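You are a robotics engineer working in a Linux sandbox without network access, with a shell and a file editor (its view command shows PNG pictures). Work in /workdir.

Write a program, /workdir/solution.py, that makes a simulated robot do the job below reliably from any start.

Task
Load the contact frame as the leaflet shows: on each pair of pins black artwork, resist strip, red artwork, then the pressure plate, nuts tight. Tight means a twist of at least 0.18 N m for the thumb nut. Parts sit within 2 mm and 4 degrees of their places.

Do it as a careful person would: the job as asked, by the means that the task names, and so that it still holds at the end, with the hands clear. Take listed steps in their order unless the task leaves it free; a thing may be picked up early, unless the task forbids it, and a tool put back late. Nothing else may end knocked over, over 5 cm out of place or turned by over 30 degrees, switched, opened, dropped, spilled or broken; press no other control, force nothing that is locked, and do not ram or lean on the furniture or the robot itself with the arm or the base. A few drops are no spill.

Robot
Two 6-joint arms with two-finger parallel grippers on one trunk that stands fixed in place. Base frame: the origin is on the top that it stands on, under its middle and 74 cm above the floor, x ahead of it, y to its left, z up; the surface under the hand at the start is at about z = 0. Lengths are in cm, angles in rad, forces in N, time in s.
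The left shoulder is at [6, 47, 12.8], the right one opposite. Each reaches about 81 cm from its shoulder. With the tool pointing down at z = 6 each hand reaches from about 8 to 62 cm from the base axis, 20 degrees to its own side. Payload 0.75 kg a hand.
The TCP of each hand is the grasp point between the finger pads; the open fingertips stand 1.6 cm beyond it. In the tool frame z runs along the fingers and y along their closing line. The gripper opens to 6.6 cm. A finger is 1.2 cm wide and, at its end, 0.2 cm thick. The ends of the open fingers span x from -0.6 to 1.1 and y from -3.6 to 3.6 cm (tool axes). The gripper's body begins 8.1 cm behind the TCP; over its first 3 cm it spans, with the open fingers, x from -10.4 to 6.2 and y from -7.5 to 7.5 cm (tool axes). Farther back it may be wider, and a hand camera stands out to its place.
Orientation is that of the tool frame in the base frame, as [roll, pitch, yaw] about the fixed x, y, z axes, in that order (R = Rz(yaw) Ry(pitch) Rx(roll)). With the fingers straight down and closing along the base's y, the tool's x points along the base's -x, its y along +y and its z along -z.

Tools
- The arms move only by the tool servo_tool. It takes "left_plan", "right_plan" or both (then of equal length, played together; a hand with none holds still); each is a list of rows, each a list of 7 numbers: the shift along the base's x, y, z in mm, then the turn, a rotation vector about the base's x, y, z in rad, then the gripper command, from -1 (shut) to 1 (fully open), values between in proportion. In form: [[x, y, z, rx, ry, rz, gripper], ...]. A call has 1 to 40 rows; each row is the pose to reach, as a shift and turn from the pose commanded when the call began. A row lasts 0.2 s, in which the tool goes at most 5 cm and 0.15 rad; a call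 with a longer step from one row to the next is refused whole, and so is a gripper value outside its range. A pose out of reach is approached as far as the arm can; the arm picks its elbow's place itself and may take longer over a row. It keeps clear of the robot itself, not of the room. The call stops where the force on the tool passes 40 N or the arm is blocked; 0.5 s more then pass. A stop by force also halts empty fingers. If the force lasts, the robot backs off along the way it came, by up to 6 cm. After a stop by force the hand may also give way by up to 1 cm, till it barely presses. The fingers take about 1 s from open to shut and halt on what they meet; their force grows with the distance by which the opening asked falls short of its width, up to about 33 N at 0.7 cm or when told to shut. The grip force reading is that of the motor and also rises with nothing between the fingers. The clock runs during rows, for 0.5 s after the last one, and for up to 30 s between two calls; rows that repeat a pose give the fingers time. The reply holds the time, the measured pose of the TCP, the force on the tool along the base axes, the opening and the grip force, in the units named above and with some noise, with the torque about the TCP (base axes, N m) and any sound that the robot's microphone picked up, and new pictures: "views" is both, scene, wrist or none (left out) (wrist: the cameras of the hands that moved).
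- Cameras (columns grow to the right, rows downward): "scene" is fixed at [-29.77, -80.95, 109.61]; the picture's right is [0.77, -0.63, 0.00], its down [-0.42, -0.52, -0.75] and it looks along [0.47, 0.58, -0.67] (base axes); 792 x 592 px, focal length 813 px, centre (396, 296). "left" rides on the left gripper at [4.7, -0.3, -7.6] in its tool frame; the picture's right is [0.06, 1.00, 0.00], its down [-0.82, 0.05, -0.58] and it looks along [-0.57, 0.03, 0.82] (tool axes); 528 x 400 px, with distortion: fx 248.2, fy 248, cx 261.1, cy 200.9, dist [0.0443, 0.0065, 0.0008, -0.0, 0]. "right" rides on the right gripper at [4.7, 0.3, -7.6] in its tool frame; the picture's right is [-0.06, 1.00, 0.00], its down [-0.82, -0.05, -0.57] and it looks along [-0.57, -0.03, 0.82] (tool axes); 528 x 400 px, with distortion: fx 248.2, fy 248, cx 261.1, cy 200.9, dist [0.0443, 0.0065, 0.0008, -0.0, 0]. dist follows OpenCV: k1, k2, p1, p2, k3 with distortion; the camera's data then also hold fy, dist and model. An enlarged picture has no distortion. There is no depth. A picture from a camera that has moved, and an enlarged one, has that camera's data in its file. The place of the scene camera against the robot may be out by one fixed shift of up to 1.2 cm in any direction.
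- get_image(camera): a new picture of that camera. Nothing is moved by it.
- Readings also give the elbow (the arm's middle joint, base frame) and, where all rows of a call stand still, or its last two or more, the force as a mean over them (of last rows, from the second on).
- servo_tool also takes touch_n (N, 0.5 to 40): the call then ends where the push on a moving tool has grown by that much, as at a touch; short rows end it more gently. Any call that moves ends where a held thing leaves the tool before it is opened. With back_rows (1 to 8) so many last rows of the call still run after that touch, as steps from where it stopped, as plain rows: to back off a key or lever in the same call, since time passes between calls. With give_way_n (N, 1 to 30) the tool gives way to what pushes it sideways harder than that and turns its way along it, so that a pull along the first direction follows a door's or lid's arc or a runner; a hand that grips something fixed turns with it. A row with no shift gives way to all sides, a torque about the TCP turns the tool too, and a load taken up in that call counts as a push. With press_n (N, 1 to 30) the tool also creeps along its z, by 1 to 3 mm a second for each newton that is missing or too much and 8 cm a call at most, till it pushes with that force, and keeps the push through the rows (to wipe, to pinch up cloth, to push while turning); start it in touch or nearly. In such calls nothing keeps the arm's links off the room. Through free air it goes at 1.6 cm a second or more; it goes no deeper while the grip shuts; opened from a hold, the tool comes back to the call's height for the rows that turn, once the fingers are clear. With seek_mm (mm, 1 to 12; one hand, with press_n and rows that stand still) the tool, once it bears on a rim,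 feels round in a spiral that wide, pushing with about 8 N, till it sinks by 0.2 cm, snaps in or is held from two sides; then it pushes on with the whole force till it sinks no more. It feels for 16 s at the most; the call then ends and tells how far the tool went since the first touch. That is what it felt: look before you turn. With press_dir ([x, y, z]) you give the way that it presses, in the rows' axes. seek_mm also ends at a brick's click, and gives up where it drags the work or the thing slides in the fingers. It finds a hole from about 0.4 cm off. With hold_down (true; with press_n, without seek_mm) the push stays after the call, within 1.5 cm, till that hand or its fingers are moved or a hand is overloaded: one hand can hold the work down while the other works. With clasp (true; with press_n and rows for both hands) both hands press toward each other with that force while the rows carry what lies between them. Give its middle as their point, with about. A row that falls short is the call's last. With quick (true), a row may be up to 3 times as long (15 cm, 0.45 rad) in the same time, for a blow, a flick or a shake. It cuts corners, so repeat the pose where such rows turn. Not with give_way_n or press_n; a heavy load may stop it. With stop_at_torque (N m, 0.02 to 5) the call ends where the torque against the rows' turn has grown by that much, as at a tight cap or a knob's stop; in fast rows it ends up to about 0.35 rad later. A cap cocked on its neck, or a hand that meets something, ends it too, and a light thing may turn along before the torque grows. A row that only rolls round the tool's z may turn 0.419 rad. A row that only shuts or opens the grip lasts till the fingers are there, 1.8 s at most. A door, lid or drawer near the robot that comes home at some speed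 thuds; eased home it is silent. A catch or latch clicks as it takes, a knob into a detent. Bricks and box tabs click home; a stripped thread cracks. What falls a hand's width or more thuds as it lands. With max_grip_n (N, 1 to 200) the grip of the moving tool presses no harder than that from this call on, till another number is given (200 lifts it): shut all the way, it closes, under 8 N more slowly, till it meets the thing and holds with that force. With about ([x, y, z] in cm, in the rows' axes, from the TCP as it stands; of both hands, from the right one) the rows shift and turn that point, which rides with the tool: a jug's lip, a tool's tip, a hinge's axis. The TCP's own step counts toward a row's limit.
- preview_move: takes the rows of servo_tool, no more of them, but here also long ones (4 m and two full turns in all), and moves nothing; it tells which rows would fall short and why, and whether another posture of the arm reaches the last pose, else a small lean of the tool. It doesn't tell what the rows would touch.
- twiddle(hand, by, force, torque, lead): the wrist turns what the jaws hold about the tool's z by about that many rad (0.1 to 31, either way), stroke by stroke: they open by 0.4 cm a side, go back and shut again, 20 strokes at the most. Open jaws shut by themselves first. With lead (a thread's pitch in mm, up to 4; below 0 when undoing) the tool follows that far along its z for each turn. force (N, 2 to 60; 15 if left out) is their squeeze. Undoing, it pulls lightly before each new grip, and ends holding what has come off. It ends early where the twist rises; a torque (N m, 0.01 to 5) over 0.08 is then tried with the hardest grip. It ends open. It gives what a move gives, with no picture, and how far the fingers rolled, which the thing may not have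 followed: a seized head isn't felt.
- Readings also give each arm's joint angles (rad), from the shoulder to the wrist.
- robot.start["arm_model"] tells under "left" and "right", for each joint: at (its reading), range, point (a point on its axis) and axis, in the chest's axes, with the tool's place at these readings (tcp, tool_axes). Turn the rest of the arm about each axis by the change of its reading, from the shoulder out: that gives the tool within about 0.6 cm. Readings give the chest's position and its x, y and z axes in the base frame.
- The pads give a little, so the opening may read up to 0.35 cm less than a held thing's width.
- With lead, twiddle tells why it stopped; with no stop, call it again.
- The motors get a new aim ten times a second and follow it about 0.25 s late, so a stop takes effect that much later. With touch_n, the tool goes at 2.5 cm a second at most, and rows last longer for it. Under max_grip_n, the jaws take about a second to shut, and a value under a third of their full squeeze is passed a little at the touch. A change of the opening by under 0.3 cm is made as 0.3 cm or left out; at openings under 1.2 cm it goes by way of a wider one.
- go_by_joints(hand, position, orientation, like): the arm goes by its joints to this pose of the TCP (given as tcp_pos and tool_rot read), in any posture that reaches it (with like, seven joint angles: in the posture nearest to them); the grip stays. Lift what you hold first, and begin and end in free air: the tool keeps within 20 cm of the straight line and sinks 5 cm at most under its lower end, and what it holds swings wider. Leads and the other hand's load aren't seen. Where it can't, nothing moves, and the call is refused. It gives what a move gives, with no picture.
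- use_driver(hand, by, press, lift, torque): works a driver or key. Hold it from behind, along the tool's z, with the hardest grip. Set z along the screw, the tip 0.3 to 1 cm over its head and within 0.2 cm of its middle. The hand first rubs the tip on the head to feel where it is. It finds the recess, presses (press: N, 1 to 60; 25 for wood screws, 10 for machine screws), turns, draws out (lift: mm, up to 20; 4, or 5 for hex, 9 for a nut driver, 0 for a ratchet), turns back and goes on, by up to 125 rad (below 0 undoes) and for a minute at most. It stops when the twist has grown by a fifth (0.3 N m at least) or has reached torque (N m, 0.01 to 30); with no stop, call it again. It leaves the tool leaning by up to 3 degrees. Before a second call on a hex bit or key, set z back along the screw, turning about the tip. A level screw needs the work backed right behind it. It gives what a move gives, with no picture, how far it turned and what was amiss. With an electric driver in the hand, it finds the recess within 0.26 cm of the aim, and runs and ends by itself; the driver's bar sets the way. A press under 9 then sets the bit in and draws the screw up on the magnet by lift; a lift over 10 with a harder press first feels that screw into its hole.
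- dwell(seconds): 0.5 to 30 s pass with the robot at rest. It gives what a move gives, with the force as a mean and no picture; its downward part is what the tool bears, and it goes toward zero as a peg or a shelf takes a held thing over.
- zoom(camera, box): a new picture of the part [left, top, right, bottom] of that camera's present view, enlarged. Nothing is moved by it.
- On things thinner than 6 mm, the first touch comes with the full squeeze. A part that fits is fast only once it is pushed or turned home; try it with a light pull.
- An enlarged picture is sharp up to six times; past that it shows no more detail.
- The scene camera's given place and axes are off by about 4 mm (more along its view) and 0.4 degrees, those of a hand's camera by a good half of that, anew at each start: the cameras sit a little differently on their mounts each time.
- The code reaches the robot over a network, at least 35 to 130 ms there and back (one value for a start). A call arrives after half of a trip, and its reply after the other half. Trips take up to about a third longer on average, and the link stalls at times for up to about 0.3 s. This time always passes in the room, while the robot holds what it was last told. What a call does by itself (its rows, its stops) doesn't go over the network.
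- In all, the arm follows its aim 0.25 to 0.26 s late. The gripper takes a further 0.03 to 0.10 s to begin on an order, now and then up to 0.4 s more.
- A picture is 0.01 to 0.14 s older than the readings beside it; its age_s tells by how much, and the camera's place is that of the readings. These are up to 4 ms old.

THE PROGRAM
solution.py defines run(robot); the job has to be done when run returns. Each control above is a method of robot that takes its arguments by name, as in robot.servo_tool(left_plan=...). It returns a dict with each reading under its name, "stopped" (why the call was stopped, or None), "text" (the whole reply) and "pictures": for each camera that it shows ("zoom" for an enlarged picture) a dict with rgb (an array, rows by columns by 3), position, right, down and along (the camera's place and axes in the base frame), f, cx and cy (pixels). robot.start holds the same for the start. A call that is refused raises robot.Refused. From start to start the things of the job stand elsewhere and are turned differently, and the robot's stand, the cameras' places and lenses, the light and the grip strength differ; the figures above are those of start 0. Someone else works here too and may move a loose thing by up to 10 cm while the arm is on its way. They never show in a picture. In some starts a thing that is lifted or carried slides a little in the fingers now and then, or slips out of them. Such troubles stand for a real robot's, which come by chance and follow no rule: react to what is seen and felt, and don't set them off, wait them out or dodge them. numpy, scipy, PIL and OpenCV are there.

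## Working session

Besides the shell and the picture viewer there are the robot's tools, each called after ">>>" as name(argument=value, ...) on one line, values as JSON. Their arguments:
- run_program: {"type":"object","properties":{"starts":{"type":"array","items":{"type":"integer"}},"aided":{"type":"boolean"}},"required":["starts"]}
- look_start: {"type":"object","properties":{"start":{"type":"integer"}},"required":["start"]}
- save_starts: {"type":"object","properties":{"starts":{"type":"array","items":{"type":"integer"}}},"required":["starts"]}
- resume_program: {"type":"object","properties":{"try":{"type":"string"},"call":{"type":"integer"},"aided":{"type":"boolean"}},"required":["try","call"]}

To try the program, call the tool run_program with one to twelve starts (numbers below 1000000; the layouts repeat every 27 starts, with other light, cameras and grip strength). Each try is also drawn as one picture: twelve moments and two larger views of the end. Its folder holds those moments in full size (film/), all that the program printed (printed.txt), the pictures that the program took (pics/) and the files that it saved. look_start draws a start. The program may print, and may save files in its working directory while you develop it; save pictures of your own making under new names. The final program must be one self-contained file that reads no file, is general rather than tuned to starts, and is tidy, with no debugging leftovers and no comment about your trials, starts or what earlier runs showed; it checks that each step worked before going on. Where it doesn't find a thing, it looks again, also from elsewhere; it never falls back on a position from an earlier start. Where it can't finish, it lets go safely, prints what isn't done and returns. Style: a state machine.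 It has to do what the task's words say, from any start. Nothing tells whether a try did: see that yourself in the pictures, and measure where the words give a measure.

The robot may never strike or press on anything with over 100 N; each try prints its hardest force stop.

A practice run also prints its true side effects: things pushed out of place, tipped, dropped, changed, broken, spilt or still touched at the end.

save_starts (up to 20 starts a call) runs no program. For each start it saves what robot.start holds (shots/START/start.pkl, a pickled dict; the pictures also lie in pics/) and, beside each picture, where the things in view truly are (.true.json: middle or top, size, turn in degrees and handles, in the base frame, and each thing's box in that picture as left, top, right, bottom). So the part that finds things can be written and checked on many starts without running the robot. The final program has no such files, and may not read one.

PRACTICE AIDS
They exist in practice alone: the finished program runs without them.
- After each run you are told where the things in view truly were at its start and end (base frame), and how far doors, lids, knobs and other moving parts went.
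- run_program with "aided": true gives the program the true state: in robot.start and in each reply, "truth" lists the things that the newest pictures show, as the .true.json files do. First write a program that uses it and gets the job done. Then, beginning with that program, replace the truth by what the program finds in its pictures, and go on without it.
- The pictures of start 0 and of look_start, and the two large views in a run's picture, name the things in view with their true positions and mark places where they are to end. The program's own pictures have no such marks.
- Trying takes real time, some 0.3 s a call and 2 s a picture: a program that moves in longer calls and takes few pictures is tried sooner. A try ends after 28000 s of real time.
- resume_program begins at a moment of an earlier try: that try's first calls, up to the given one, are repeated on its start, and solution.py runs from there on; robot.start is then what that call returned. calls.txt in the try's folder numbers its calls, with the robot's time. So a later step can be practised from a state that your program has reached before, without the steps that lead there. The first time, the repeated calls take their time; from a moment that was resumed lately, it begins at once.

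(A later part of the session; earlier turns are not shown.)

View /workdir/v/a.png

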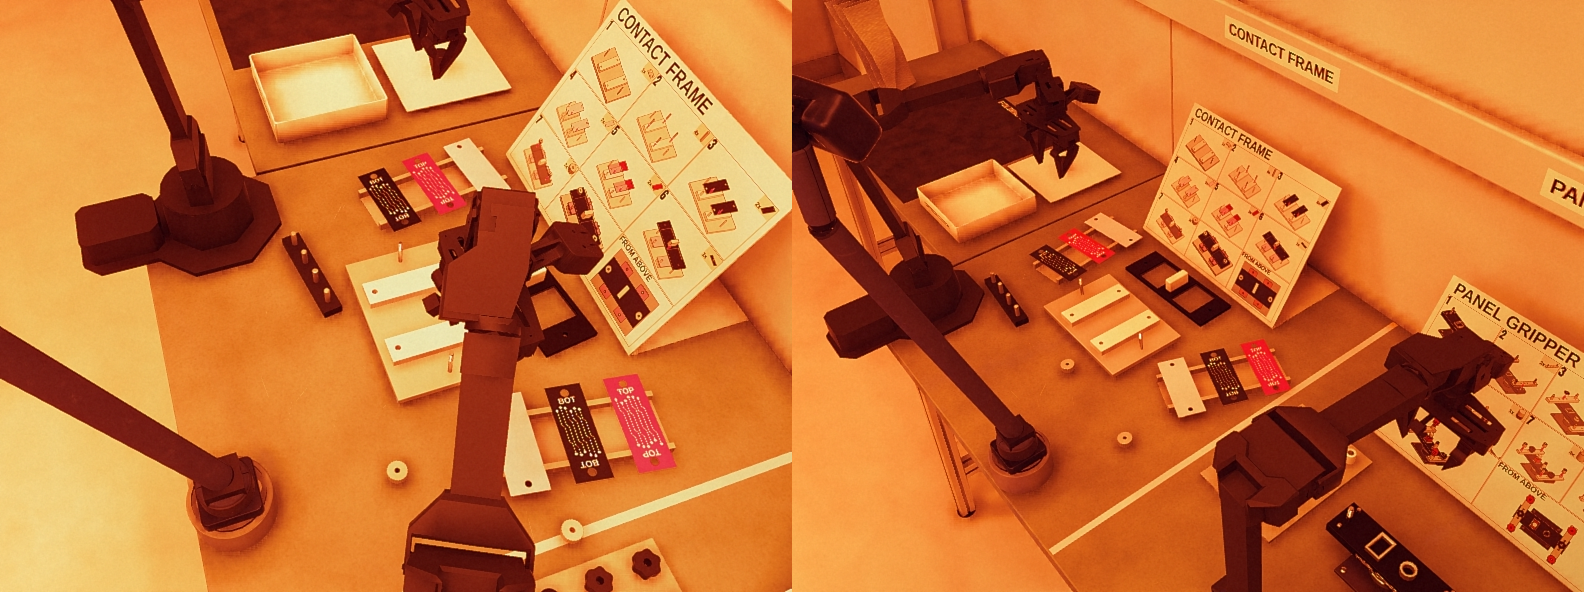

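>>> run_program(starts=[195,238,400,319,203,206,221,224,229,230,233,241], aided=true)

```text
start 195: the program ran to its end; ended at 1444 s after 1135 calls; force stops 0; side effects: none; picture: runs/105_start195/film.png
truly, at the start (base frame, cm): register pin middle [17.0, 37.3, 2.1], turned 99.0 degrees; register pin middle [17.6, 33.4, 2.1], turned 99.0 degrees; register pin middle [18.2, 29.4, 2.1], turned 99.0 degrees; register pin middle [18.8, 25.4, 2.1], turned 99.0 degrees; bottom artwork middle [33.4, 41.2, 1.6], turned 8.0 degrees; resist strip middle [49.2, 43.3, 1.5], turned 8.0 degrees; top artwork middle [41.3, 42.3, 1.6], turned 8.0 degrees; bottom artwork middle [42.9, -4.7, 1.6], turned -9.0 degrees; resist strip middle [35.0, -3.4, 1.5], turned -9.0 degrees; top artwork middle [50.8, -6.0, 1.6], turned -9.0 degrees; pressure plate middle [47.3, 19.4, 1.7], turned -83.0 degrees; thumb nut middle [19.7, -2.2, 0.8], turned 83.0 degrees; thumb nut middle [36.5, -15.8, 0.8], turned 133.0 degrees; artwork rest middle [42.9, -4.7, 0.7], turned -99.0 degrees; artwork rest middle [41.3, 42.3, 0.7], turned -82.0 degrees; contact frame base middle [31.0, 19.0, 2.7], turned -90.0 degrees
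truly, at the end (base frame, cm): register pin middle [25.3, 14.0, 2.9], turned 79.0 degrees; register pin middle [36.5, 14.0, 2.9], turned 133.0 degrees; register pin middle [25.4, 24.1, 2.9], turned 136.0 degrees; register pin middle [36.6, 24.0, 2.9], turned 146.0 degrees; bottom artwork middle [31.0, 24.0, 2.5], turned -91.0 degrees; resist strip middle [31.0, 24.0, 2.8], turned 89.0 degrees; top artwork middle [31.0, 24.0, 3.0], turned -90.0 degrees; bottom artwork middle [30.9, 14.1, 2.6], turned -90.0 degrees; resist strip middle [30.9, 14.1, 2.8], turned -90.0 degrees; top artwork middle [30.9, 14.0, 3.0], turned -90.0 degrees; pressure plate middle [30.9, 19.1, 4.9], turned 90.0 degrees; thumb nut middle [30.9, 9.0, 4.8], turned 123.0 degrees; thumb nut middle [31.0, 29.0, 4.8], turned -145.0 degrees; artwork rest middle [41.3, 42.3, 0.7], turned -82.0 degrees; spacer sleeve middle [30.5, -33.0, 1.6], turned 90.0 degrees; spacer sleeve middle [36.5, -33.0, 1.6], turned 90.0 degrees
PLACE: dropped at [33.  5. 10.]
PLACE: the left hand stopped: stopped in row 3 (left hand): the held thing left the tool; the commanded pose is now the measured one
PICK: the red artwork is not seen at [50.  -7.   1.4]
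PLACE: dropped at [36. 18. 10.]
The contact frame is loaded and its nuts are tight.
cpu 90 [np.float64(0.3), np.float64(0.33)]

start 238: the program ran to its end; ended at 1750 s after 1262 calls; force stops 0; side effects: none; picture: runs/105_start238/film.png
truly, at the start (base frame, cm): register pin middle [17.9, 41.0, 2.1], turned 70.0 degrees; register pin middle [16.6, 37.2, 2.1], turned 70.0 degrees; register pin middle [15.2, 33.5, 2.1], turned 70.0 degrees; register pin middle [13.8, 29.7, 2.1], turned 70.0 degrees; bottom artwork middle [32.8, 41.6, 1.6], turned 13.0 degrees; resist strip middle [48.4, 45.1, 1.5], turned 13.0 degrees; top artwork middle [40.6, 43.4, 1.6], turned 13.0 degrees; bottom artwork middle [47.9, -6.1, 1.6], turned 16.0 degrees; resist strip middle [40.3, -8.3, 1.5], turned 16.0 degrees; top artwork middle [55.6, -3.9, 1.6], turned 16.0 degrees; pressure plate middle [47.3, 22.0, 1.7], turned -85.0 degrees; thumb nut middle [21.7, -11.6, 0.8], turned 108.0 degrees; thumb nut middle [16.5, 23.8, 0.8], turned 128.0 degrees; leaflet middle [59.9, -51.0, 13.3], turned -90.0 degrees; spacer sleeve middle [42.5, -33.0, 1.6], turned 90.0 degrees; spacer sleeve middle [36.5, -33.0, 1.6], turned 90.0 degrees
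truly, at the end (base frame, cm): register pin middle [25.8, 14.0, 2.9], turned 47.0 degrees; register pin middle [37.0, 13.5, 2.9], turned 76.0 degrees; register pin middle [26.3, 24.0, 2.9], turned 77.0 degrees; register pin middle [37.5, 23.5, 2.9], turned 99.0 degrees; bottom artwork middle [31.8, 23.8, 2.5], turned 88.0 degrees; resist strip middle [31.9, 23.8, 2.8], turned 87.0 degrees; top artwork middle [31.9, 23.8, 3.0], turned 87.0 degrees; bottom artwork middle [31.4, 13.7, 2.6], turned -93.0 degrees; resist strip middle [31.5, 13.7, 2.8], turned -93.0 degrees; top artwork middle [31.4, 13.7, 3.0], turned -93.0 degrees; pressure plate middle [31.6, 18.7, 4.9], turned 87.0 degrees; thumb nut middle [32.1, 28.8, 4.8], turned -73.0 degrees; thumb nut middle [31.2, 8.8, 4.8], turned 144.0 degrees; artwork rest middle [41.1, 46.5, 0.7], turned -86.0 degrees; spacer sleeve middle [30.5, -33.0, 1.6], turned 90.0 degrees; spacer sleeve middle [36.5, -33.0, 1.6], turned 90.0 degrees
PLACE: dropped at [31. 27. 10.]
PLACE: dropped at [33. 27. 11.]
PLACE: dropped at [54. -2.  9.]
PICK: the red artwork is not seen at [40.6 44.   1.4]
The contact frame is loaded and its nuts are tight.
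cpu 203 [np.float64(0.31), np.float64(0.29)]

start 400: the program ran to its end; ended at 1269 s after 1047 calls; force stops 0; side effects: none; picture: runs/105_start400/film.png
truly, at the start (base frame, cm): register pin middle [17.9, 41.0, 2.1], turned 70.0 degrees; register pin middle [16.6, 37.2, 2.1], turned 70.0 degrees; register pin middle [15.2, 33.5, 2.1], turned 70.0 degrees; register pin middle [13.8, 29.7, 2.1], turned 70.0 degrees; bottom artwork middle [32.8, 41.6, 1.6], turned 13.0 degrees; resist strip middle [48.4, 45.1, 1.5], turned 13.0 degrees; top artwork middle [40.6, 43.4, 1.6], turned 13.0 degrees; bottom artwork middle [47.9, -6.1, 1.6], turned 16.0 degrees; resist strip middle [40.3, -8.3, 1.5], turned 16.0 degrees; top artwork middle [55.6, -3.9, 1.6], turned 16.0 degrees; pressure plate middle [47.3, 22.0, 1.7], turned -85.0 degrees; thumb nut middle [21.7, -11.6, 0.8], turned 108.0 degrees; thumb nut middle [16.5, 23.8, 0.8], turned 128.0 degrees; contact frame base middle [31.0, 19.0, 2.7], turned -90.0 degrees; artwork rest middle [47.9, -6.1, 0.7], turned -74.0 degrees; thick washer middle [30.5, -22.0, 1.8], turned 90.0 degrees
truly, at the end (base frame, cm): register pin middle [25.4, 14.0, 2.9], turned 34.0 degrees; register pin middle [36.6, 14.0, 2.9], turned 78.0 degrees; register pin middle [25.4, 24.0, 2.9], turned 78.0 degrees; register pin middle [36.6, 24.0, 2.9], turned 92.0 degrees; bottom artwork middle [31.0, 24.0, 2.5], turned -90.0 degrees; resist strip middle [31.0, 24.0, 2.8], turned 90.0 degrees; top artwork middle [31.0, 24.0, 3.0], turned 90.0 degrees; resist strip middle [30.9, 14.0, 2.8], turned -91.0 degrees; top artwork middle [31.0, 14.0, 3.0], turned -90.0 degrees; pressure plate middle [30.9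, 19.0, 4.9], turned 90.0 degrees; thumb nut middle [31.0, 29.0, 4.8], turned -110.0 degrees; thumb nut middle [31.0, 9.0, 4.8], turned 143.0 degrees; artwork rest middle [40.6, 43.4, 0.7], turned -77.0 degrees; spacer sleeve middle [30.5, -33.0, 1.6], turned 90.0 degrees; spacer sleeve middle [36.5, -33.0, 1.6], turned 90.0 degrees; bellows cup middle [30.5, -27.5, 2.0], turned -90.0 degrees
PLACE: dropped at [40. -7. 10.]
PLACE: dropped at [32. 14. 10.]
CHECK: the red artwork is not in its place
PICK: the left hand stopped: stopped in row 1 (left hand): the held thing left the tool; the commanded pose is now the measured one
PLACE: dropped at [35. 20. 11.]
PICK: the thumb nut is not seen at [ 22.3 -11.5   0. ]
The contact frame is loaded and its nuts are tight.
cpu 75 [np.float64(0.39), np.float64(0.29)]

start 319: the program ran to its end; ended at 1413 s after 1121 calls; force stops 0; side effects: none; picture: runs/105_start319/film.png
truly, at the start (base frame, cm): register pin middle [17.9, 41.0, 2.1], turned 70.0 degrees; register pin middle [16.6, 37.2, 2.1], turned 70.0 degrees; register pin middle [15.2, 33.5, 2.1], turned 70.0 degrees; register pin middle [13.8, 29.7, 2.1], turned 70.0 degrees; bottom artwork middle [32.8, 41.6, 1.6], turned 13.0 degrees; resist strip middle [48.4, 45.1, 1.5], turned 13.0 degrees; top artwork middle [40.6, 43.4, 1.6], turned 13.0 degrees; bottom artwork middle [47.9, -6.1, 1.6], turned 16.0 degrees; resist strip middle [40.3, -8.3, 1.5], turned 16.0 degrees; top artwork middle [55.6, -3.9, 1.6], turned 16.0 degrees; pressure plate middle [47.3, 22.0, 1.7], turned -85.0 degrees; thumb nut middle [21.7, -11.6, 0.8], turned 108.0 degrees; thumb nut middle [16.5, 23.8, 0.8], turned 128.0 degrees; leaflet middle [59.9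, -51.0, 13.3], turned -90.0 degrees; spacer sleeve middle [42.5, -33.0, 1.6], turned 90.0 degrees; spacer sleeve middle [36.5, -33.0, 1.6], turned 90.0 degrees
truly, at the end (base frame, cm): register pin middle [25.4, 13.9, 2.9], turned 34.0 degrees; register pin middle [36.6, 14.0, 2.9], turned 56.0 degrees; register pin middle [25.4, 24.0, 2.9], turned 79.0 degrees; register pin middle [36.6, 24.0, 2.9], turned 93.0 degrees; bottom artwork middle [31.0, 24.1, 2.5], turned -90.0 degrees; resist strip middle [31.0, 24.1, 2.8], turned -90.0 degrees; top artwork middle [31.0, 24.0, 3.0], turned 90.0 degrees; resist strip middle [31.1, 13.9, 2.8], turned -90.0 degrees; top artwork middle [31.0, 14.0, 3.0], turned -90.0 degrees; pressure plate middle [31.0, 19.1, 4.9], turned 90.0 degrees; thumb nut middle [31.0, 29.0, 4.8], turned -85.0 degrees; thumb nut middle [31.0, 9.0, 4.8], turned 154.0 degrees; artwork rest middle [41.5, 43.5, 0.7], turned -77.0 degrees; spacer sleeve middle [30.5, -33.0, 1.6], turned 90.0 degrees; spacer sleeve middle [36.5, -33.0, 1.6], turned 90.0 degrees; register pin holder middle [15.7, 35.4, 0.7], turned -109.0 degrees
PLACE: dropped at [34. 42.  9.]
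PLACE: dropped at [41. -7. 10.]
PLACE: dropped at [49. 44. 10.]
PLACE: dropped at [37. 33. 10.]
PLACE: dropped at [48. 23.  7.]
The contact frame is loaded and its nuts are tight.
cpu 77 [np.float64(0.28), np.float64(0.27)]

start 203: the program ran to its end; ended at 3313 s after 1667 calls; force stops 0; side effects: none; picture: runs/105_start203/film.png
truly, at the start (base frame, cm): register pin middle [19.3, 42.5, 2.1], turned 61.0 degrees; register pin middle [17.4, 39.0, 2.1], turned 61.0 degrees; register pin middle [15.5, 35.5, 2.1], turned 61.0 degrees; register pin middle [13.5, 32.0, 2.1], turned 61.0 degrees; bottom artwork middle [31.8, 40.9, 1.6], turned 3.0 degrees; resist strip middle [47.8, 41.8, 1.5], turned 3.0 degrees; top artwork middle [39.8, 41.4, 1.6], turned 3.0 degrees; bottom artwork middle [36.3, -3.6, 1.6], turned 3.0 degrees; resist strip middle [28.3, -4.1, 1.5], turned 3.0 degrees; top artwork middle [44.3, -3.2, 1.6], turned 3.0 degrees; pressure plate middle [46.3, 19.6, 1.7], turned -89.0 degrees; thumb nut middle [6.6, 10.9, 0.8], turned 31.0 degrees; thumb nut middle [25.4, -14.4, 0.8], turned 97.0 degrees; leaflet middle [59.9, -51.0, 13.3], turned -90.0 degrees; spacer sleeve middle [42.5, -33.0, 1.6], turned 90.0 degrees; spacer sleeve middle [36.5, -33.0, 1.6], turned 90.0 degrees
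truly, at the end (base frame, cm): register pin middle [36.6, 14.0, 2.9], turned 33.0 degrees; register pin middle [25.4, 14.0, 2.9], turned 31.0 degrees; register pin middle [25.4, 24.0, 2.9], turned 58.0 degrees; register pin middle [36.6, 24.0, 2.9], turned 93.0 degrees; bottom artwork middle [31.8, 40.9, 1.6], turned 3.0 degrees; resist strip middle [47.8, 41.8, 1.5], turned 3.0 degrees; top artwork middle [39.8, 41.4, 1.6], turned 3.0 degrees; bottom artwork middle [29.7, 2.6, 0.2], turned -85.0 degrees; resist strip middle [29.7, -4.6, 1.5], turned 39.0 degrees; top artwork middle [44.3, -3.3, 1.6], turned 4.0 degrees; pressure plate middle [46.3, 19.6, 1.7], turned -89.0 degrees; thumb nut middle [6.6, 10.9, 0.8], turned 31.0 degrees; thumb nut middle [25.4, -14.4, 0.8], turned 97.0 degrees; artwork rest middle [39.8, 41.4, 0.7], turned -87.0 degrees; spacer sleeve middle [30.5, -33.0, 1.6], turned 90.0 degrees; spacer sleeve middle [36.5, -33.0, 1.6], turned 90.0 degrees
PLACE: dropped at [34.  9. 10.]
PICK: the left hand is held off [44.1 10.9  2. ]
PICK: the left hand is held off [30.   2.1  1.7]
PICK: the black artwork is not seen at [31.   2.1  0.7]
PICK: the black artwork is not seen at [31.   2.1  0.7]
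PICK: the black artwork is not seen at [31.2  2.2  0. ]
PICK: the black artwork is not seen at [31.3  2.2  0. ]
PICK: the black artwork is not seen at [31.   2.1  0.7]
PICK: the black artwork is not seen at [31.   2.1  0.7]
PICK: the black artwork is not seen at [31.   2.1  0.7]
PICK: the black artwork is not seen at [31.   2.1  0.7]
PICK: the black artwork is not seen at [31.2  2.   0.8]
Not done: a black artwork is not in its place; a resist strip is not in its place; a red artwork is not in its place; a pressure plate is not in its place; a thumb nut is not in its place.
cpu 859 [0.0, 0.0]

start 206: the program ran to its end; ended at 1201 s after 929 calls; force stops 0; side effects: none; picture: runs/105_start206/film.png
truly, at the start (base frame, cm): register pin middle [24.2, 49.0, 2.1], turned 77.0 degrees; register pin middle [23.3, 45.1, 2.1], turned 77.0 degrees; register pin middle [22.4, 41.2, 2.1], turned 77.0 degrees; register pin middle [21.6, 37.3, 2.1], turned 77.0 degrees; bottom artwork middle [31.5, 44.2, 1.6], turned 2.0 degrees; resist strip middle [47.5, 44.7, 1.5], turned 2.0 degrees; top artwork middle [39.5, 44.4, 1.6], turned 2.0 degrees; bottom artwork middle [36.7, -4.7, 1.6], turned -8.0 degrees; resist strip middle [28.8, -3.5, 1.5], turned -8.0 degrees; top artwork middle [44.6, -5.8, 1.6], turned -8.0 degrees; pressure plate middle [45.2, 16.8, 1.7], turned -91.0 degrees; thumb nut middle [19.2, -12.4, 0.8], turned 170.0 degrees; thumb nut middle [25.2, -15.5, 0.8], turned 158.0 degrees; artwork rest middle [36.7, -4.7, 0.7], turned -98.0 degrees; contact frame base middle [31.0, 19.0, 2.7], turned -90.0 degrees; artwork rest middle [39.5, 44.4, 0.7], turned -88.0 degrees
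truly, at the end (base frame, cm): register pin middle [36.6, 24.0, 2.9], turned 48.0 degrees; register pin middle [36.6, 14.0, 2.9], turned 34.0 degrees; register pin middle [25.4, 14.0, 2.9], turned 34.0 degrees; register pin middle [25.4, 24.0, 2.9], turned 56.0 degrees; bottom artwork middle [31.0, 24.1, 2.5], turned 90.0 degrees; resist strip middle [31.0, 24.1, 2.8], turned 90.0 degrees; top artwork middle [31.0, 24.0, 3.0], turned -90.0 degrees; resist strip middle [31.1, 14.0, 2.8], turned 90.0 degrees; top artwork middle [31.0, 14.0, 3.0], turned -90.0 degrees; pressure plate middle [30.9, 19.0, 4.9], turned 90.0 degrees; thumb nut middle [31.0, 9.0, 4.8], turned 109.0 degrees; thumb nut middle [31.0, 29.0, 4.8], turned -52.0 degrees; register pin holder middle [22.8, 43.0, 0.7], turned -104.0 degrees; artwork rest middle [39.5, 44.4, 0.7], turned -88.0 degrees; spacer sleeve middle [30.5, -33.0, 1.6], turned 90.0 degrees; spacer sleeve middle [36.5, -33.0, 1.6], turned 90.0 degrees
PLACE: dropped at [29.  2. 10.]
PLACE: the left hand stopped: stopped in row 3 (left hand): the held thing left the tool; the commanded pose is now the measured one
The contact frame is loaded and its nuts are tight.
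cpu 64 [np.float64(0.31), np.float64(0.31)]

start 221: the program ran to its end; ended at 1230 s after 1026 calls; force stops 0; side effects: none; picture: runs/105_start221/film.png
truly, at the start (base frame, cm): register pin middle [14.8, 35.0, 2.1], turned 60.0 degrees; register pin middle [12.8, 31.5, 2.1], turned 60.0 degrees; register pin middle [10.7, 28.1, 2.1], turned 60.0 degrees; register pin middle [8.7, 24.6, 2.1], turned 60.0 degrees; bottom artwork middle [40.6, 40.1, 1.6], turned -3.0 degrees; resist strip middle [56.6, 39.4, 1.5], turned -3.0 degrees; top artwork middle [48.6, 39.8, 1.6], turned -3.0 degrees; bottom artwork middle [35.4, -4.0, 1.6], turned -13.0 degrees; resist strip middle [27.6, -2.3, 1.5], turned -13.0 degrees; top artwork middle [43.2, -5.8, 1.6], turned -13.0 degrees; pressure plate middle [46.1, 17.1, 1.7], turned -85.0 degrees; thumb nut middle [19.1, -8.7, 0.8], turned -65.0 degrees; thumb nut middle [18.5, 17.3, 0.8], turned -60.0 degrees; leaflet middle [59.9, -51.0, 13.3], turned -90.0 degrees; spacer sleeve middle [42.5, -33.0, 1.6], turned 90.0 degrees; spacer sleeve middle [36.5, -33.0, 1.6], turned 90.0 degrees
truly, at the end (base frame, cm): register pin middle [25.4, 14.0, 2.9], turned 56.0 degrees; register pin middle [36.6, 14.0, 2.9], turned 56.0 degrees; register pin middle [25.4, 24.0, 2.9], turned 49.0 degrees; register pin middle [36.6, 24.0, 2.9], turned 34.0 degrees; bottom artwork middle [31.0, 24.0, 2.5], turned 90.0 degrees; resist strip middle [31.1, 24.0, 2.8], turned 90.0 degrees; top artwork middle [31.0, 24.0, 3.0], turned -90.0 degrees; bottom artwork middle [31.0, 14.1, 2.6], turned -90.0 degrees; resist strip middle [31.0, 14.1, 2.8], turned -90.0 degrees; top artwork middle [30.9, 14.1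, 3.0], turned -90.0 degrees; pressure plate middle [31.0, 19.0, 4.9], turned 90.0 degrees; thumb nut middle [31.0, 29.0, 4.8], turned 127.0 degrees; thumb nut middle [31.0, 9.0, 4.8], turned -56.0 degrees; spacer sleeve middle [30.5, -33.0, 1.6], turned 90.0 degrees; spacer sleeve middle [36.5, -33.0, 1.6], turned 90.0 degrees; spacer sleeve middle [24.5, -33.0, 1.6], turned 90.0 degrees
PLACE: dropped at [38. 37. 10.]
PLACE: dropped at [28.  2. 10.]
PLACE: dropped at [54. 39. 10.]
PLACE: dropped at [32. 19. 11.]
CHECK: the pressure plate is not in its place
The contact frame is loaded and its nuts are tight.
cpu 75 [np.float64(0.38), np.float64(0.34)]

start 224: the program ran to its end; ended at 2216 s after 1429 calls; force stops 0; side effects: none; picture: runs/105_start224/film.png
truly, at the start (base frame, cm): register pin middle [18.6, 39.1, 2.1], turned 58.0 degrees; register pin middle [16.5, 35.7, 2.1], turned 58.0 degrees; register pin middle [14.4, 32.3, 2.1], turned 58.0 degrees; register pin middle [12.3, 28.9, 2.1], turned 58.0 degrees; bottom artwork middle [41.8, 41.5, 1.6], turned -1.0 degrees; resist strip middle [57.8, 41.3, 1.5], turned -1.0 degrees; top artwork middle [49.8, 41.4, 1.6], turned -1.0 degrees; bottom artwork middle [40.5, -4.5, 1.6], turned 0.0 degrees; resist strip middle [32.5, -4.5, 1.5], turned 0.0 degrees; top artwork middle [48.5, -4.5, 1.6], turned 0.0 degrees; pressure plate middle [48.1, 20.4, 1.7], turned -89.0 degrees; thumb nut middle [14.7, 11.4, 0.8], turned -53.0 degrees; thumb nut middle [40.5, -14.8, 0.8], turned -136.0 degrees; leaflet middle [59.9, -51.0, 13.3], turned -90.0 degrees; spacer sleeve middle [42.5, -33.0, 1.6], turned 90.0 degrees; spacer sleeve middle [36.5, -33.0, 1.6], turned 90.0 degrees
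truly, at the end (base frame, cm): register pin middle [25.4, 14.0, 2.9], turned 34.0 degrees; register pin middle [36.6, 14.0, 2.9], turned 56.0 degrees; register pin middle [25.4, 24.0, 2.9], turned 60.0 degrees; register pin middle [36.6, 24.0, 2.9], turned 56.0 degrees; bottom artwork middle [31.0, 24.0, 2.5], turned 90.0 degrees; resist strip middle [31.0, 23.9, 2.8], turned -90.0 degrees; top artwork middle [31.1, 23.9, 3.0], turned 90.0 degrees; resist strip middle [31.0, 14.0, 2.8], turned 90.0 degrees; top artwork middle [31.0, 14.0, 3.0], turned -90.0 degrees; pressure plate middle [30.9, 19.0, 4.9], turned 90.0 degrees; thumb nut middle [31.0, 9.0, 4.8], turned -72.0 degrees; thumb nut middle [31.0, 29.0, 4.8], turned -153.0 degrees; spacer sleeve middle [30.5, -33.0, 1.6], turned 90.0 degrees; spacer sleeve middle [36.5, -33.0, 1.6], turned 90.0 degrees; spacer sleeve middle [24.5, -33.0, 1.6], turned 90.0 degrees; spacer sleeve middle [42.5, -33.0, 1.6], turned 90.0 degrees
PLACE: dropped at [32.  7. 10.]
SLIDE_OUT: the left hand stopped: out of reach
RECOVER: the left hand stopped: out of reach
RECOVER: the left hand stopped: out of reach
PLACE: dropped at [35. 28. 10.]
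SLIDE_OUT: the resist strip at [35.3 28.1  2.5] cannot be reached
SLIDE_OUT: the resist strip at [35.3 28.1  2.4] cannot be reached
SLIDE_OUT: the resist strip at [35.3 28.1  2.4] cannot be reached
PLACE: dropped at [35. 28. 11.]
The contact frame is loaded and its nuts are tight.
cpu 376 [np.float64(0.32), np.float64(0.38)]

start 229: the program ran to its end; ended at 1266 s after 1012 calls; force stops 0; side effects: none; picture: runs/105_start229/film.png
truly, at the start (base frame, cm): register pin middle [21.2, 49.2, 2.1], turned 101.0 degrees; register pin middle [22.0, 45.3, 2.1], turned 101.0 degrees; register pin middle [22.7, 41.4, 2.1], turned 101.0 degrees; register pin middle [23.5, 37.4, 2.1], turned 101.0 degrees; bottom artwork middle [31.4, 43.4, 1.6], turned 3.0 degrees; resist strip middle [47.3, 44.2, 1.5], turned 3.0 degrees; top artwork middle [39.3, 43.8, 1.6], turned 3.0 degrees; bottom artwork middle [37.2, -2.2, 1.6], turned 4.0 degrees; resist strip middle [29.3, -2.7, 1.5], turned 4.0 degrees; top artwork middle [45.2, -1.6, 1.6], turned 4.0 degrees; pressure plate middle [46.6, 19.5, 1.7], turned -82.0 degrees; thumb nut middle [9.8, 10.0, 0.8], turned 17.0 degrees; thumb nut middle [26.7, -13.5, 0.8], turned -138.0 degrees; artwork rest middle [37.2, -2.2, 0.7], turned -86.0 degrees; contact frame base middle [31.0, 19.0, 2.7], turned -90.0 degrees; artwork rest middle [39.3, 43.8, 0.7], turned -87.0 degrees
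truly, at the end (base frame, cm): register pin middle [25.4, 14.0, 2.9], turned 11.0 degrees; register pin middle [36.6, 14.0, 2.9], turned 56.0 degrees; register pin middle [25.3, 24.0, 2.9], turned 136.0 degrees; register pin middle [36.5, 24.0, 2.9], turned 124.0 degrees; bottom artwork middle [30.9, 24.0, 2.5], turned 90.0 degrees; resist strip middle [30.9, 24.0, 2.8], turned -90.0 degrees; top artwork middle [30.9, 24.0, 3.0], turned -90.0 degrees; bottom artwork middle [31.0, 13.9, 2.5], turned -90.0 degrees; resist strip middle [31.1, 13.9, 2.8], turned -90.0 degrees; top artwork middle [31.0, 14.0, 3.0], turned 90.0 degrees; pressure plate middle [30.9, 19.0, 4.9], turned 90.0 degrees; thumb nut middle [31.0, 9.0, 4.8], turned 40.0 degrees; thumb nut middle [30.9, 29.0, 4.8], turned 36.0 degrees; artwork rest middle [39.3, 43.8, 0.7], turned -87.0 degrees; register pin holder middle [22.3, 43.3, 0.7], turned -80.0 degrees; spacer sleeve middle [30.5, -33.0, 1.6], turned 90.0 degrees
PLACE: dropped at [47. 44. 10.]
PLACE: dropped at [46.  1. 10.]
PICK: the left hand stopped: stopped in row 1 (left hand): the held thing left the tool; the commanded pose is now the measured one
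PLACE: dropped at [46. 21.  8.]
The contact frame is loaded and its nuts are tight.
cpu 71 [np.float64(0.32), np.float64(0.32)]

start 230: the program ran to its end; ended at 1304 s after 1014 calls; force stops 0; side effects: none; picture: runs/105_start230/film.png
truly, at the start (base frame, cm): register pin middle [19.3, 42.5, 2.1], turned 61.0 degrees; register pin middle [17.4, 39.0, 2.1], turned 61.0 degrees; register pin middle [15.5, 35.5, 2.1], turned 61.0 degrees; register pin middle [13.5, 32.0, 2.1], turned 61.0 degrees; bottom artwork middle [31.8, 40.9, 1.6], turned 3.0 degrees; resist strip middle [47.8, 41.8, 1.5], turned 3.0 degrees; top artwork middle [39.8, 41.4, 1.6], turned 3.0 degrees; bottom artwork middle [36.3, -3.6, 1.6], turned 3.0 degrees; resist strip middle [28.3, -4.1, 1.5], turned 3.0 degrees; top artwork middle [44.3, -3.2, 1.6], turned 3.0 degrees; pressure plate middle [46.3, 19.6, 1.7], turned -89.0 degrees; thumb nut middle [6.6, 10.9, 0.8], turned 31.0 degrees; thumb nut middle [25.4, -14.4, 0.8], turned 97.0 degrees; leaflet middle [59.9, -51.0, 13.3], turned -90.0 degrees; spacer sleeve middle [42.5, -33.0, 1.6], turned 90.0 degrees; spacer sleeve middle [36.5, -33.0, 1.6], turned 90.0 degrees
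truly, at the end (base frame, cm): register pin middle [25.4, 14.0, 2.9], turned 11.0 degrees; register pin middle [36.6, 14.0, 2.9], turned 44.0 degrees; register pin middle [25.4, 24.0, 2.9], turned 56.0 degrees; register pin middle [36.6, 24.0, 2.9], turned 94.0 degrees; bottom artwork middle [31.0, 24.0, 2.5], turned -90.0 degrees; resist strip middle [31.0, 24.0, 2.8], turned -90.0 degrees; top artwork middle [30.9, 24.0, 3.0], turned -90.0 degrees; resist strip middle [31.0, 13.9, 2.8], turned 90.0 degrees; top artwork middle [31.0, 13.9, 3.0], turned -90.0 degrees; pressure plate middle [31.0, 18.9, 4.9], turned 90.0 degrees; thumb nut middle [31.0, 29.0, 4.8], turned -115.0 degrees; thumb nut middle [31.0, 9.0, 4.8], turned -62.0 degrees; artwork rest middle [39.8, 41.4, 0.7], turned -87.0 degrees; spacer sleeve middle [30.5, -33.0, 1.6], turned 90.0 degrees; spacer sleeve middle [36.5, -33.0, 1.6], turned 90.0 degrees; spacer sleeve middle [24.5, -33.0, 1.6], turned 90.0 degrees
PLACE: dropped at [30. 13. 10.]
PLACE: dropped at [31. 39.  9.]
PLACE: dropped at [28. -4. 10.]
PLACE: dropped at [40. 32. 10.]
The contact frame is loaded and its nuts are tight.
cpu 77 [np.float64(0.43), np.float64(0.31)]

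start 233: the program ran to its end; ended at 1311 s after 1031 calls; force stops 0; side effects: none; picture: runs/105_start233/film.png
truly, at the start (base frame, cm): register pin middle [24.2, 49.0, 2.1], turned 77.0 degrees; register pin middle [23.3, 45.1, 2.1], turned 77.0 degrees; register pin middle [22.4, 41.2, 2.1], turned 77.0 degrees; register pin middle [21.6, 37.3, 2.1], turned 77.0 degrees; bottom artwork middle [31.5, 44.2, 1.6], turned 2.0 degrees; resist strip middle [47.5, 44.7, 1.5], turned 2.0 degrees; top artwork middle [39.5, 44.4, 1.6], turned 2.0 degrees; bottom artwork middle [36.7, -4.7, 1.6], turned -8.0 degrees; resist strip middle [28.8, -3.5, 1.5], turned -8.0 degrees; top artwork middle [44.6, -5.8, 1.6], turned -8.0 degrees; pressure plate middle [45.2, 16.8, 1.7], turned -91.0 degrees; thumb nut middle [19.2, -12.4, 0.8], turned 170.0 degrees; thumb nut middle [25.2, -15.5, 0.8], turned 158.0 degrees; leaflet middle [59.9, -51.0, 13.3], turned -90.0 degrees; spacer sleeve middle [42.5, -33.0, 1.6], turned 90.0 degrees; spacer sleeve middle [36.5, -33.0, 1.6], turned 90.0 degrees
truly, at the end (base frame, cm): register pin middle [25.4, 24.0, 2.9], turned 34.0 degrees; register pin middle [25.4, 14.0, 2.9], turned 11.0 degrees; register pin middle [36.6, 14.0, 2.9], turned 34.0 degrees; register pin middle [36.6, 24.0, 2.9], turned 79.0 degrees; bottom artwork middle [31.0, 23.9, 2.5], turned 90.0 degrees; resist strip middle [31.1, 23.9, 2.8], turned -90.0 degrees; top artwork middle [31.1, 23.9, 3.0], turned -90.0 degrees; bottom artwork middle [30.9, 14.0, 2.6], turned 90.0 degrees; resist strip middle [31.0, 14.0, 2.8], turned -90.0 degrees; top artwork middle [31.0, 14.0, 3.0], turned -90.0 degrees; pressure plate middle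 [31.0, 19.0, 4.9], turned 90.0 degrees; thumb nut middle [31.0, 9.0, 4.8], turned 99.0 degrees; thumb nut middle [31.0, 29.0, 4.8], turned -37.0 degrees; artwork rest middle [39.5, 44.4, 0.7], turned -88.0 degrees; register pin holder middle [23.2, 43.0, 0.7], turned -103.0 degrees; spacer sleeve middle [30.5, -33.0, 1.6], turned 90.0 degrees
PLACE: dropped at [30. 12. 10.]
CHECK: the black artwork is not in its place
SLIDE_OUT: the left hand stopped: out of reach
RECOVER: the left hand stopped: out of reach
PLACE: dropped at [29.  5. 10.]
PLACE: dropped at [44. 40. 10.]
The contact frame is loaded and its nuts are tight.
cpu 74 [np.float64(0.32), np.float64(0.34)]

start 241: the program ran to its end; ended at 3296 s after 2022 calls; force stops 0; side effects: none; picture: runs/105_start241/film.png
truly, at the start (base frame, cm): register pin middle [14.0, 37.0, 2.1], turned 55.0 degrees; register pin middle [11.7, 33.7, 2.1], turned 55.0 degrees; register pin middle [9.4, 30.4, 2.1], turned 55.0 degrees; register pin middle [7.1, 27.2, 2.1], turned 55.0 degrees; bottom artwork middle [32.5, 42.5, 1.6], turned 0.0 degrees; resist strip middle [48.5, 42.5, 1.5], turned 0.0 degrees; top artwork middle [40.5, 42.5, 1.6], turned 0.0 degrees; bottom artwork middle [39.4, -9.5, 1.6], turned 1.0 degrees; resist strip middle [31.4, -9.7, 1.5], turned 1.0 degrees; top artwork middle [47.4, -9.3, 1.6], turned 1.0 degrees; pressure plate middle [46.6, 21.9, 1.7], turned -86.0 degrees; thumb nut middle [18.3, 19.9, 0.8], turned -27.0 degrees; thumb nut middle [25.8, 1.4, 0.8], turned 79.0 degrees; leaflet middle [59.9, -51.0, 13.3], turned -90.0 degrees; spacer sleeve middle [42.5, -33.0, 1.6], turned 90.0 degrees; spacer sleeve middle [36.5, -33.0, 1.6], turned 90.0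 degrees
truly, at the end (base frame, cm): register pin middle [25.4, 14.0, 2.9], turned 34.0 degrees; register pin middle [25.4, 24.0, 2.9], turned 33.0 degrees; register pin middle [36.6, 24.0, 2.9], turned 12.0 degrees; bottom artwork middle [30.9, 24.0, 2.5], turned 90.0 degrees; resist strip middle [31.0, 24.0, 2.8], turned 90.0 degrees; top artwork middle [30.9, 24.0, 3.0], turned 90.0 degrees; bottom artwork middle [31.0, 14.0, 2.6], turned -90.0 degrees; resist strip middle [31.1, 14.0, 2.8], turned -90.0 degrees; top artwork middle [31.0, 14.0, 3.0], turned -90.0 degrees; pressure plate middle [31.0, 18.9, 4.9], turned 90.0 degrees; thumb nut middle [31.0, 29.0, 4.8], turned -73.0 degrees; thumb nut middle [31.0, 9.0, 4.8], turned 74.0 degrees; artwork rest middle [39.8, 42.6, 0.7], turned -91.0 degrees; spacer sleeve middle [30.5, -33.0, 1.6], turned 90.0 degrees; spacer sleeve middle [36.5, -33.0, 1.6], turned 90.0 degrees; spacer sleeve middle [24.5, -33.0, 1.6], turned 90.0 degrees
PICK: the left hand stopped: out of reach
PLACE: dropped at [38. -9.  9.]
PLACE: dropped at [31. 30. 10.]
CHECK: the black artwork is not in its place
CHECK: the black artwork is not in its place
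CHECK: the black artwork is not in its place
CHECK: the black artwork is not in its place
PLACE: dropped at [31. -5. 10.]
PLACE: dropped at [46. 39. 10.]
PICK: the left hand is held off [45.5 39.8  2.6]
PICK: the left hand is held off [45.1 41.3  2.7]
The contact frame is loaded and its nuts are tight.
cpu 590 [np.float64(0.26), np.float64(0.33)]
```

```bash
cd /workdir && grep -v preview runs/105_start203/log.txt | awk '/INJECTED/{f=1} f' | cut -c1-200 | grep -v "things *$" | head -120
```

```text
[253] INJECTED DROP black artwork [34.32  9.15 10.5 ]
[253] RECOVER t=271 left ('black artwork', (0, -5.0, 2.4)) 
[253] TROUBLE dropped at [34.  9. 10.]
[255]    set_fingers (2.56, None) -> 2.57 tips[32.5   8.34  9.86]
[255] FIND_PART t=274 left ('black artwork', (0, -5.0, 2.4)) 
[256]    first_allowed left n23 k0 cost0.3 tips[33.9  9.5 21.8] head-150 lean15
[259]    things black artwork(36.3,6.7,1.40|29)
[259] PICK t=282 left ('black artwork', (0, -5.0, 2.4)) black artwork(36.3,6.7,1.40|29)
[260]    first_allowed left n5 k0 cost4.4 tips[38.   7.7  0.7] head-154 lean20
[260] SLIDE_OUT t=282 left ('black artwork', (0, -5.0, 2.4)) black artwork(36.3,6.7,1.40|29)
[261]    first_allowed left n66 k0 cost0.4 tips[39.3  8.4  2.9] head-60 lean0
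[262]    set_fingers (0, 15.0) -> 4.16 tips[33.81  9.59 22.27]
[262]    RISE [0.   0.01 0.2 ] sides [ 0.63 -0.92 -0.93 -0.74  0.98 -0.62] fric [ 2.3 19.3  8.1  2.5  4.4  4.2]
[264]    settle miss 0.17 0.07
[269] FIND_PART t=297 left ('black artwork', (0, -5.0, 2.4)) 
[270]    first_allowed left n22 k0 cost0.5 tips[43.  11.1 21.8] head-180 lean15
[275]    first_allowed left n12 k0 cost0.7 tips[43.8 10.8 21.8] head90 lean15
[278]    things black artwork(33.4,40.6,1.40|-87)
[279]    first_allowed left n8 k0 cost1.4 tips[39.2 16.5 20.6] head-60 lean-5
[282]    things black artwork(43.0,10.4,1.40|29)
[282] PICK t=326 left ('black artwork', (0, -5.0, 2.4)) black artwork(43.0,10.4,1.40|29)
[283]    first_allowed left n10 k0 cost3.0 tips[44.8 11.4  1. ] head-151 lean20
[286]    fit d046 Strip s0.75 v1.00 d18 [-0.02 -0.13 -0.47] [ 1.97  2.31 -0.17]
[289]    fit d047 Strip s0.77 v1.00 d12 [-0.1   0.02 -0.38] [ 1.31  2.   -0.03]
[290]    settle miss 0.11 0.06
[293]    settle RAISED the left hand is held off [44.1 10.9  2. ]
[293]       go [ 0.04 -0.12  0.53] dq[ 0.9 -8.6 -3.2  0.7  4.4  1.9] lead[ -1.9  13.    4.7  -6.9 -15.2   6.9] q[ 0.9   0.66  1.31 -0.39  1.19 -1.61]
[293]       go [ 0.09 -0.14  0.5 ] dq[ 0.2 -8.  -3.2  0.7  1.4 -3.5] lead[ -1.7  16.8   6.8 -12.4 -14.6   2.9] q[ 0.9   0.66  1.31 -0.39  1.18 -1.62]
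[293]       go [ 0.09 -0.13  0.52] dq[ 2.3 -8.4 -1.7 -5.5  1.2  0.6] lead[ -2.7  21.    6.9  -6.6 -15.    8.9] q[ 0.9   0.66  1.31 -0.39  1.18 -1.62]
[293] RECOVER t=340 left ('black artwork', (0, -5.0, 2.4)) black artwork(43.1,10.3,1.02|29)
[293] TROUBLE the left hand is held off [44.1 10.9  2. ]
[295] FIND_PART t=343 left ('black artwork', (0, -5.0, 2.4)) 
[296]    first_allowed left n22 k0 cost0.7 tips[42.8 10.9 21.8] head-180 lean15
[301]    first_allowed left n12 k0 cost0.8 tips[43.6 10.6 21.8] head90 lean15
[304]    things black artwork(33.4,40.6,1.40|-87)
[305]    first_allowed left n8 k0 cost1.5 tips[39.  16.3 20.6] head-60 lean-5
[308]    things black artwork(43.0,10.4,1.40|29)
[308] PICK t=370 left ('black artwork', (0, -5.0, 2.4)) black artwork(43.0,10.4,1.40|29)
[309]    first_allowed left n10 k0 cost5.0 tips[44.8 11.4  0.7] head26 lean20
[309] SLIDE_OUT t=370 left ('black artwork', (0, -5.0, 2.4)) black artwork(43.0,10.4,1.40|29)
[310]    first_allowed left n43 k0 cost0.9 tips[40.   8.7  2.9] head0 lean20
[311]    set_fingers (0, 15.0) -> 4.59 tips[38.95 16.32 20.66]
[313]    settle miss 0.02 0.10
[318] FIND_PART t=384 left ('black artwork', (0, -5.0, 2.4)) 
[319]    first_allowed left n20 k0 cost0.4 tips[35.8  7.1 21.8] head-180 lean15
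[323]    things black artwork(36.4,5.6,0.63|21)
[323] PICK t=393 left ('black artwork', (0, -5.0, 2.4)) black artwork(36.4,5.6,0.63|21)
[324]    first_allowed left n2 k0 cost4.0 tips[38.3  6.5  0.3] head-163 lean22
[324] SLIDE_OUT t=393 left ('black artwork', (0, -5.0, 2.4)) black artwork(36.4,5.6,0.63|21)
[325]    first_allowed left n59 k0 cost0.5 tips[33.2  4.3  2.3] head-120 lean20
[326]    set_fingers (0, 15.0) -> 4.59 tips[35.71  7.1  22.  ]
[328]    settle miss 0.02 0.01
[333] FIND_PART t=408 left ('black artwork', (0, -5.0, 2.4)) 
[334]    first_allowed left n19 k0 cost0.4 tips[28.7  3.3 21.8] head-180 lean15
[339]    first_allowed left n12 k0 cost0.5 tips[29.6  2.7 21.8] head60 lean15
[342]    things black artwork(33.4,40.5,1.40|-87) black artwork(30.9,2.1,0.27|3)
[342] PICK t=426 left ('black artwork', (0, -5.0, 2.4)) black artwork(30.9,2.1,0.27|3)
[343]    first_allowed left n9 k0 cost1.7 tips[28.9  1.9 -0. ] head4 lean5
[346]    fit d048 Strip s0.86 v1.00 d19 [ 0.22  0.14 -0.59] [-1.35 14.17  1.39]
[349]    fit d049 Strip s0.78 v1.00 d13 [ 0.04 -0.03 -0.09] [-0.21 -0.29  0.18]
[349]    settle miss 0.06 0.48
[352]    settle RAISED the left hand is held off [30.   2.1  1.7]
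[352]       go [ 0.11 -0.46  1.44] dq[ -1.4 -20.2 -12.9  11.6  10.  -11.9] lead[ -3.9  24.9  14.8  -1.3 -17.7   0.8] q[0.99 0.75 1.13 0.28 1.45 0.97]
[352]       go [ 0.12 -0.46  1.42] dq[ -2.6 -23.7  -5.5  14.8   2.2 -16.5] lead[ 2.3 28.4  7.4 -9.9 -9.9 13.8] q[0.98 0.75 1.14 0.28 1.44 0.97]
[352]       go [ 0.13 -0.48  1.42] dq[ -2.6 -23.9  -5.1  15.2   0.6 -16.5] lead[  2.2  28.6   7.1 -10.3  -8.3  13.8] q[0.98 0.75 1.14 0.28 1.44 0.97]
[352] RECOVER t=437 left ('black artwork', (0, -5.0, 2.4)) black artwork(31.2,2.2,0.00|5)
[352] TROUBLE the left hand is held off [30.   2.1  1.7]
[354] FIND_PART t=440 left ('black artwork', (0, -5.0, 2.4)) 
[355]    first_allowed left n15 k0 cost0.6 tips[31.8  2.4 21.8] head90 lean15
[359]    things black artwork(33.4,40.6,1.40|-87)
[360]    first_allowed left n9 k0 cost0.8 tips[31.   2.8 21.8] head-180 lean15
[364]    first_allowed left n6 k0 cost1.5 tips[24.7  5.3 20.6] head-30 lean-5
[367]    things black artwork(31.2,2.2,0.00|5)
[367] PICK t=468 left ('black artwork', (0, -5.0, 2.4)) black artwork(31.2,2.2,0.00|5)
[368]    first_allowed left n6 k0 cost2.7 tips[33.2  2.4  0. ] head-175 lean20
[371]    fit d050 Strip s0.67 v1.00 d19 [-0.22 -0.13  0.75] [  0.69 -10.23  -1.08]
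[374]    fit d051 Strip s0.55 v1.00 d12 [ 0.06 -0.01 -0.13] [ 0.48  2.59 -0.53]
[374]    sight RAISED the black artwork is not seen at [31.   2.1  0.7]
[374] RECOVER t=481 left ('black artwork', (0, -5.0, 2.4)) black artwork(31.0,2.1,0.75|4)
[374] TROUBLE the black artwork is not seen at [31.   2.1  0.7]
[376] FIND_PART t=484 left ('black artwork', (0, -5.0, 2.4)) 
[377]    first_allowed left n15 k0 cost0.8 tips[31.6  2.3 21.8] head90 lean15
[381]    things black artwork(33.4,40.5,1.40|-87)
[382]    first_allowed left n9 k0 cost1.2 tips[30.8  2.6 21.8] head-180 lean15
[387]    first_allowed left n6 k0 cost1.5 tips[26.9  8.  20.6] head-60 lean-5
[390]    things black artwork(31.2,2.2,0.00|5)
[391]    first_allowed left n7 k0 cost1.5 tips[33.1  0.5 21. ] head90 lean30
[395]    first_allowed left n36 k0 cost0.3 tips[31.9 18.7 21.8] head-120 lean15
[399]    first_allowed left n6 k0 cost1.8 tips[18.9 -0.5 21. ] head60 lean30
[403]    things black artwork(30.4,1.5,1.40|6) black artwork(33.5,40.7,1.40|-87)
[404]    first_allowed left n4 k0 cost3.0 tips[37.3  1.1 16.9] head-30 lean-25
[408]    first_allowed left n20 k0 cost0.5 tips[16.1 18.6 21.8] head60 lean15
[411]    things black artwork(33.4,40.6,1.40|-87) black artwork(31.2,2.2,0.00|5)
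[412]    first_allowed left n18 k0 cost0.6 tips[49.9 19.1 21.8] head120 lean15
[415]    things black artwork(33.4,40.6,1.40|-87)
[416]    first_allowed left n42 k0 cost0.3 tips[32.8 42.1 21.8] head0 lean15
[420]    first_allowed left n26 k0 cost0.8 tips[15.9 43.1 21.8] head120 lean15
[424]    first_allowed left n31 k0 cost0.4 tips[49.  42.4 21.8] head-90 lean15
[427]    things black artwork(32.0,4.2,1.40|5)
[428]    things black artwork(33.5,40.8,1.40|-87) black artwork(30.4,1.5,1.40|5)
[429]    first_allowed left n7 k0 cost1.8 tips[33.1  0.5 21. ] head90 lean30
[433]    first_allowed left n5 k0 cost3.0 tips[32.   8.5 16.9] head-90 lean-25
[436]    things black artwork(31.2,2.2,0.00|5)
[437]    first_allowed left n36 k0 cost0.6 tips[33.  18.3 21.8] head30 lean15
[441]    first_allowed left n22 k0 cost0.7 tips[32.6 19.3 21.8] head150 lean15
[444]    things black artwork(31.2,2.2,0.00|5)
[445]    first_allowed left n10 k0 cost0.9 tips[31.9 18.7 21.8] head-120 lean15
[449]    first_allowed left n6 k0 cost2.1 tips[18.9 -0.5 21. ] head60 lean30
[453]    things black artwork(30.4,1.5,1.40|6) black artwork(33.5,40.8,1.40|-87)
[454]    first_allowed left n3 k0 cost3.6 tips[21.9  6.9 16.9] head-120 lean-25
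[458]    first_allowed left n4 k0 cost2.8 tips[42.1  6.3 16.9] head-60 lean-25
[461]    things black artwork(61.7,2.4,0.66|-95)
[462]    first_allowed left n1 k0 cost4.4 tips[44.7 -1.9 21. ] head150 lean30
[465]    things black artwork(31.7,1.9,1.40|4)
[466]    first_allowed left n20 k0 cost0.1 tips[15.5 18.  21.8] head-30 lean15
[469]    things black artwork(31.2,2.2,0.00|5)
[470]    first_allowed left n12 k0 cost1.2 tips[16.1 18.6 21.8] head60 lean15
[473]    things black artwork(33.4,40.6,1.40|-87) black artwork(31.2,2.2,0.00|5)
[474]    first_allowed left n8 k0 cost1.9 tips[18.6 25.2 20.6] head-120 lean-5
[478]    things black artwork(33.5,40.8,1.40|-88) black artwork(30.4,1.5,1.40|5)
```

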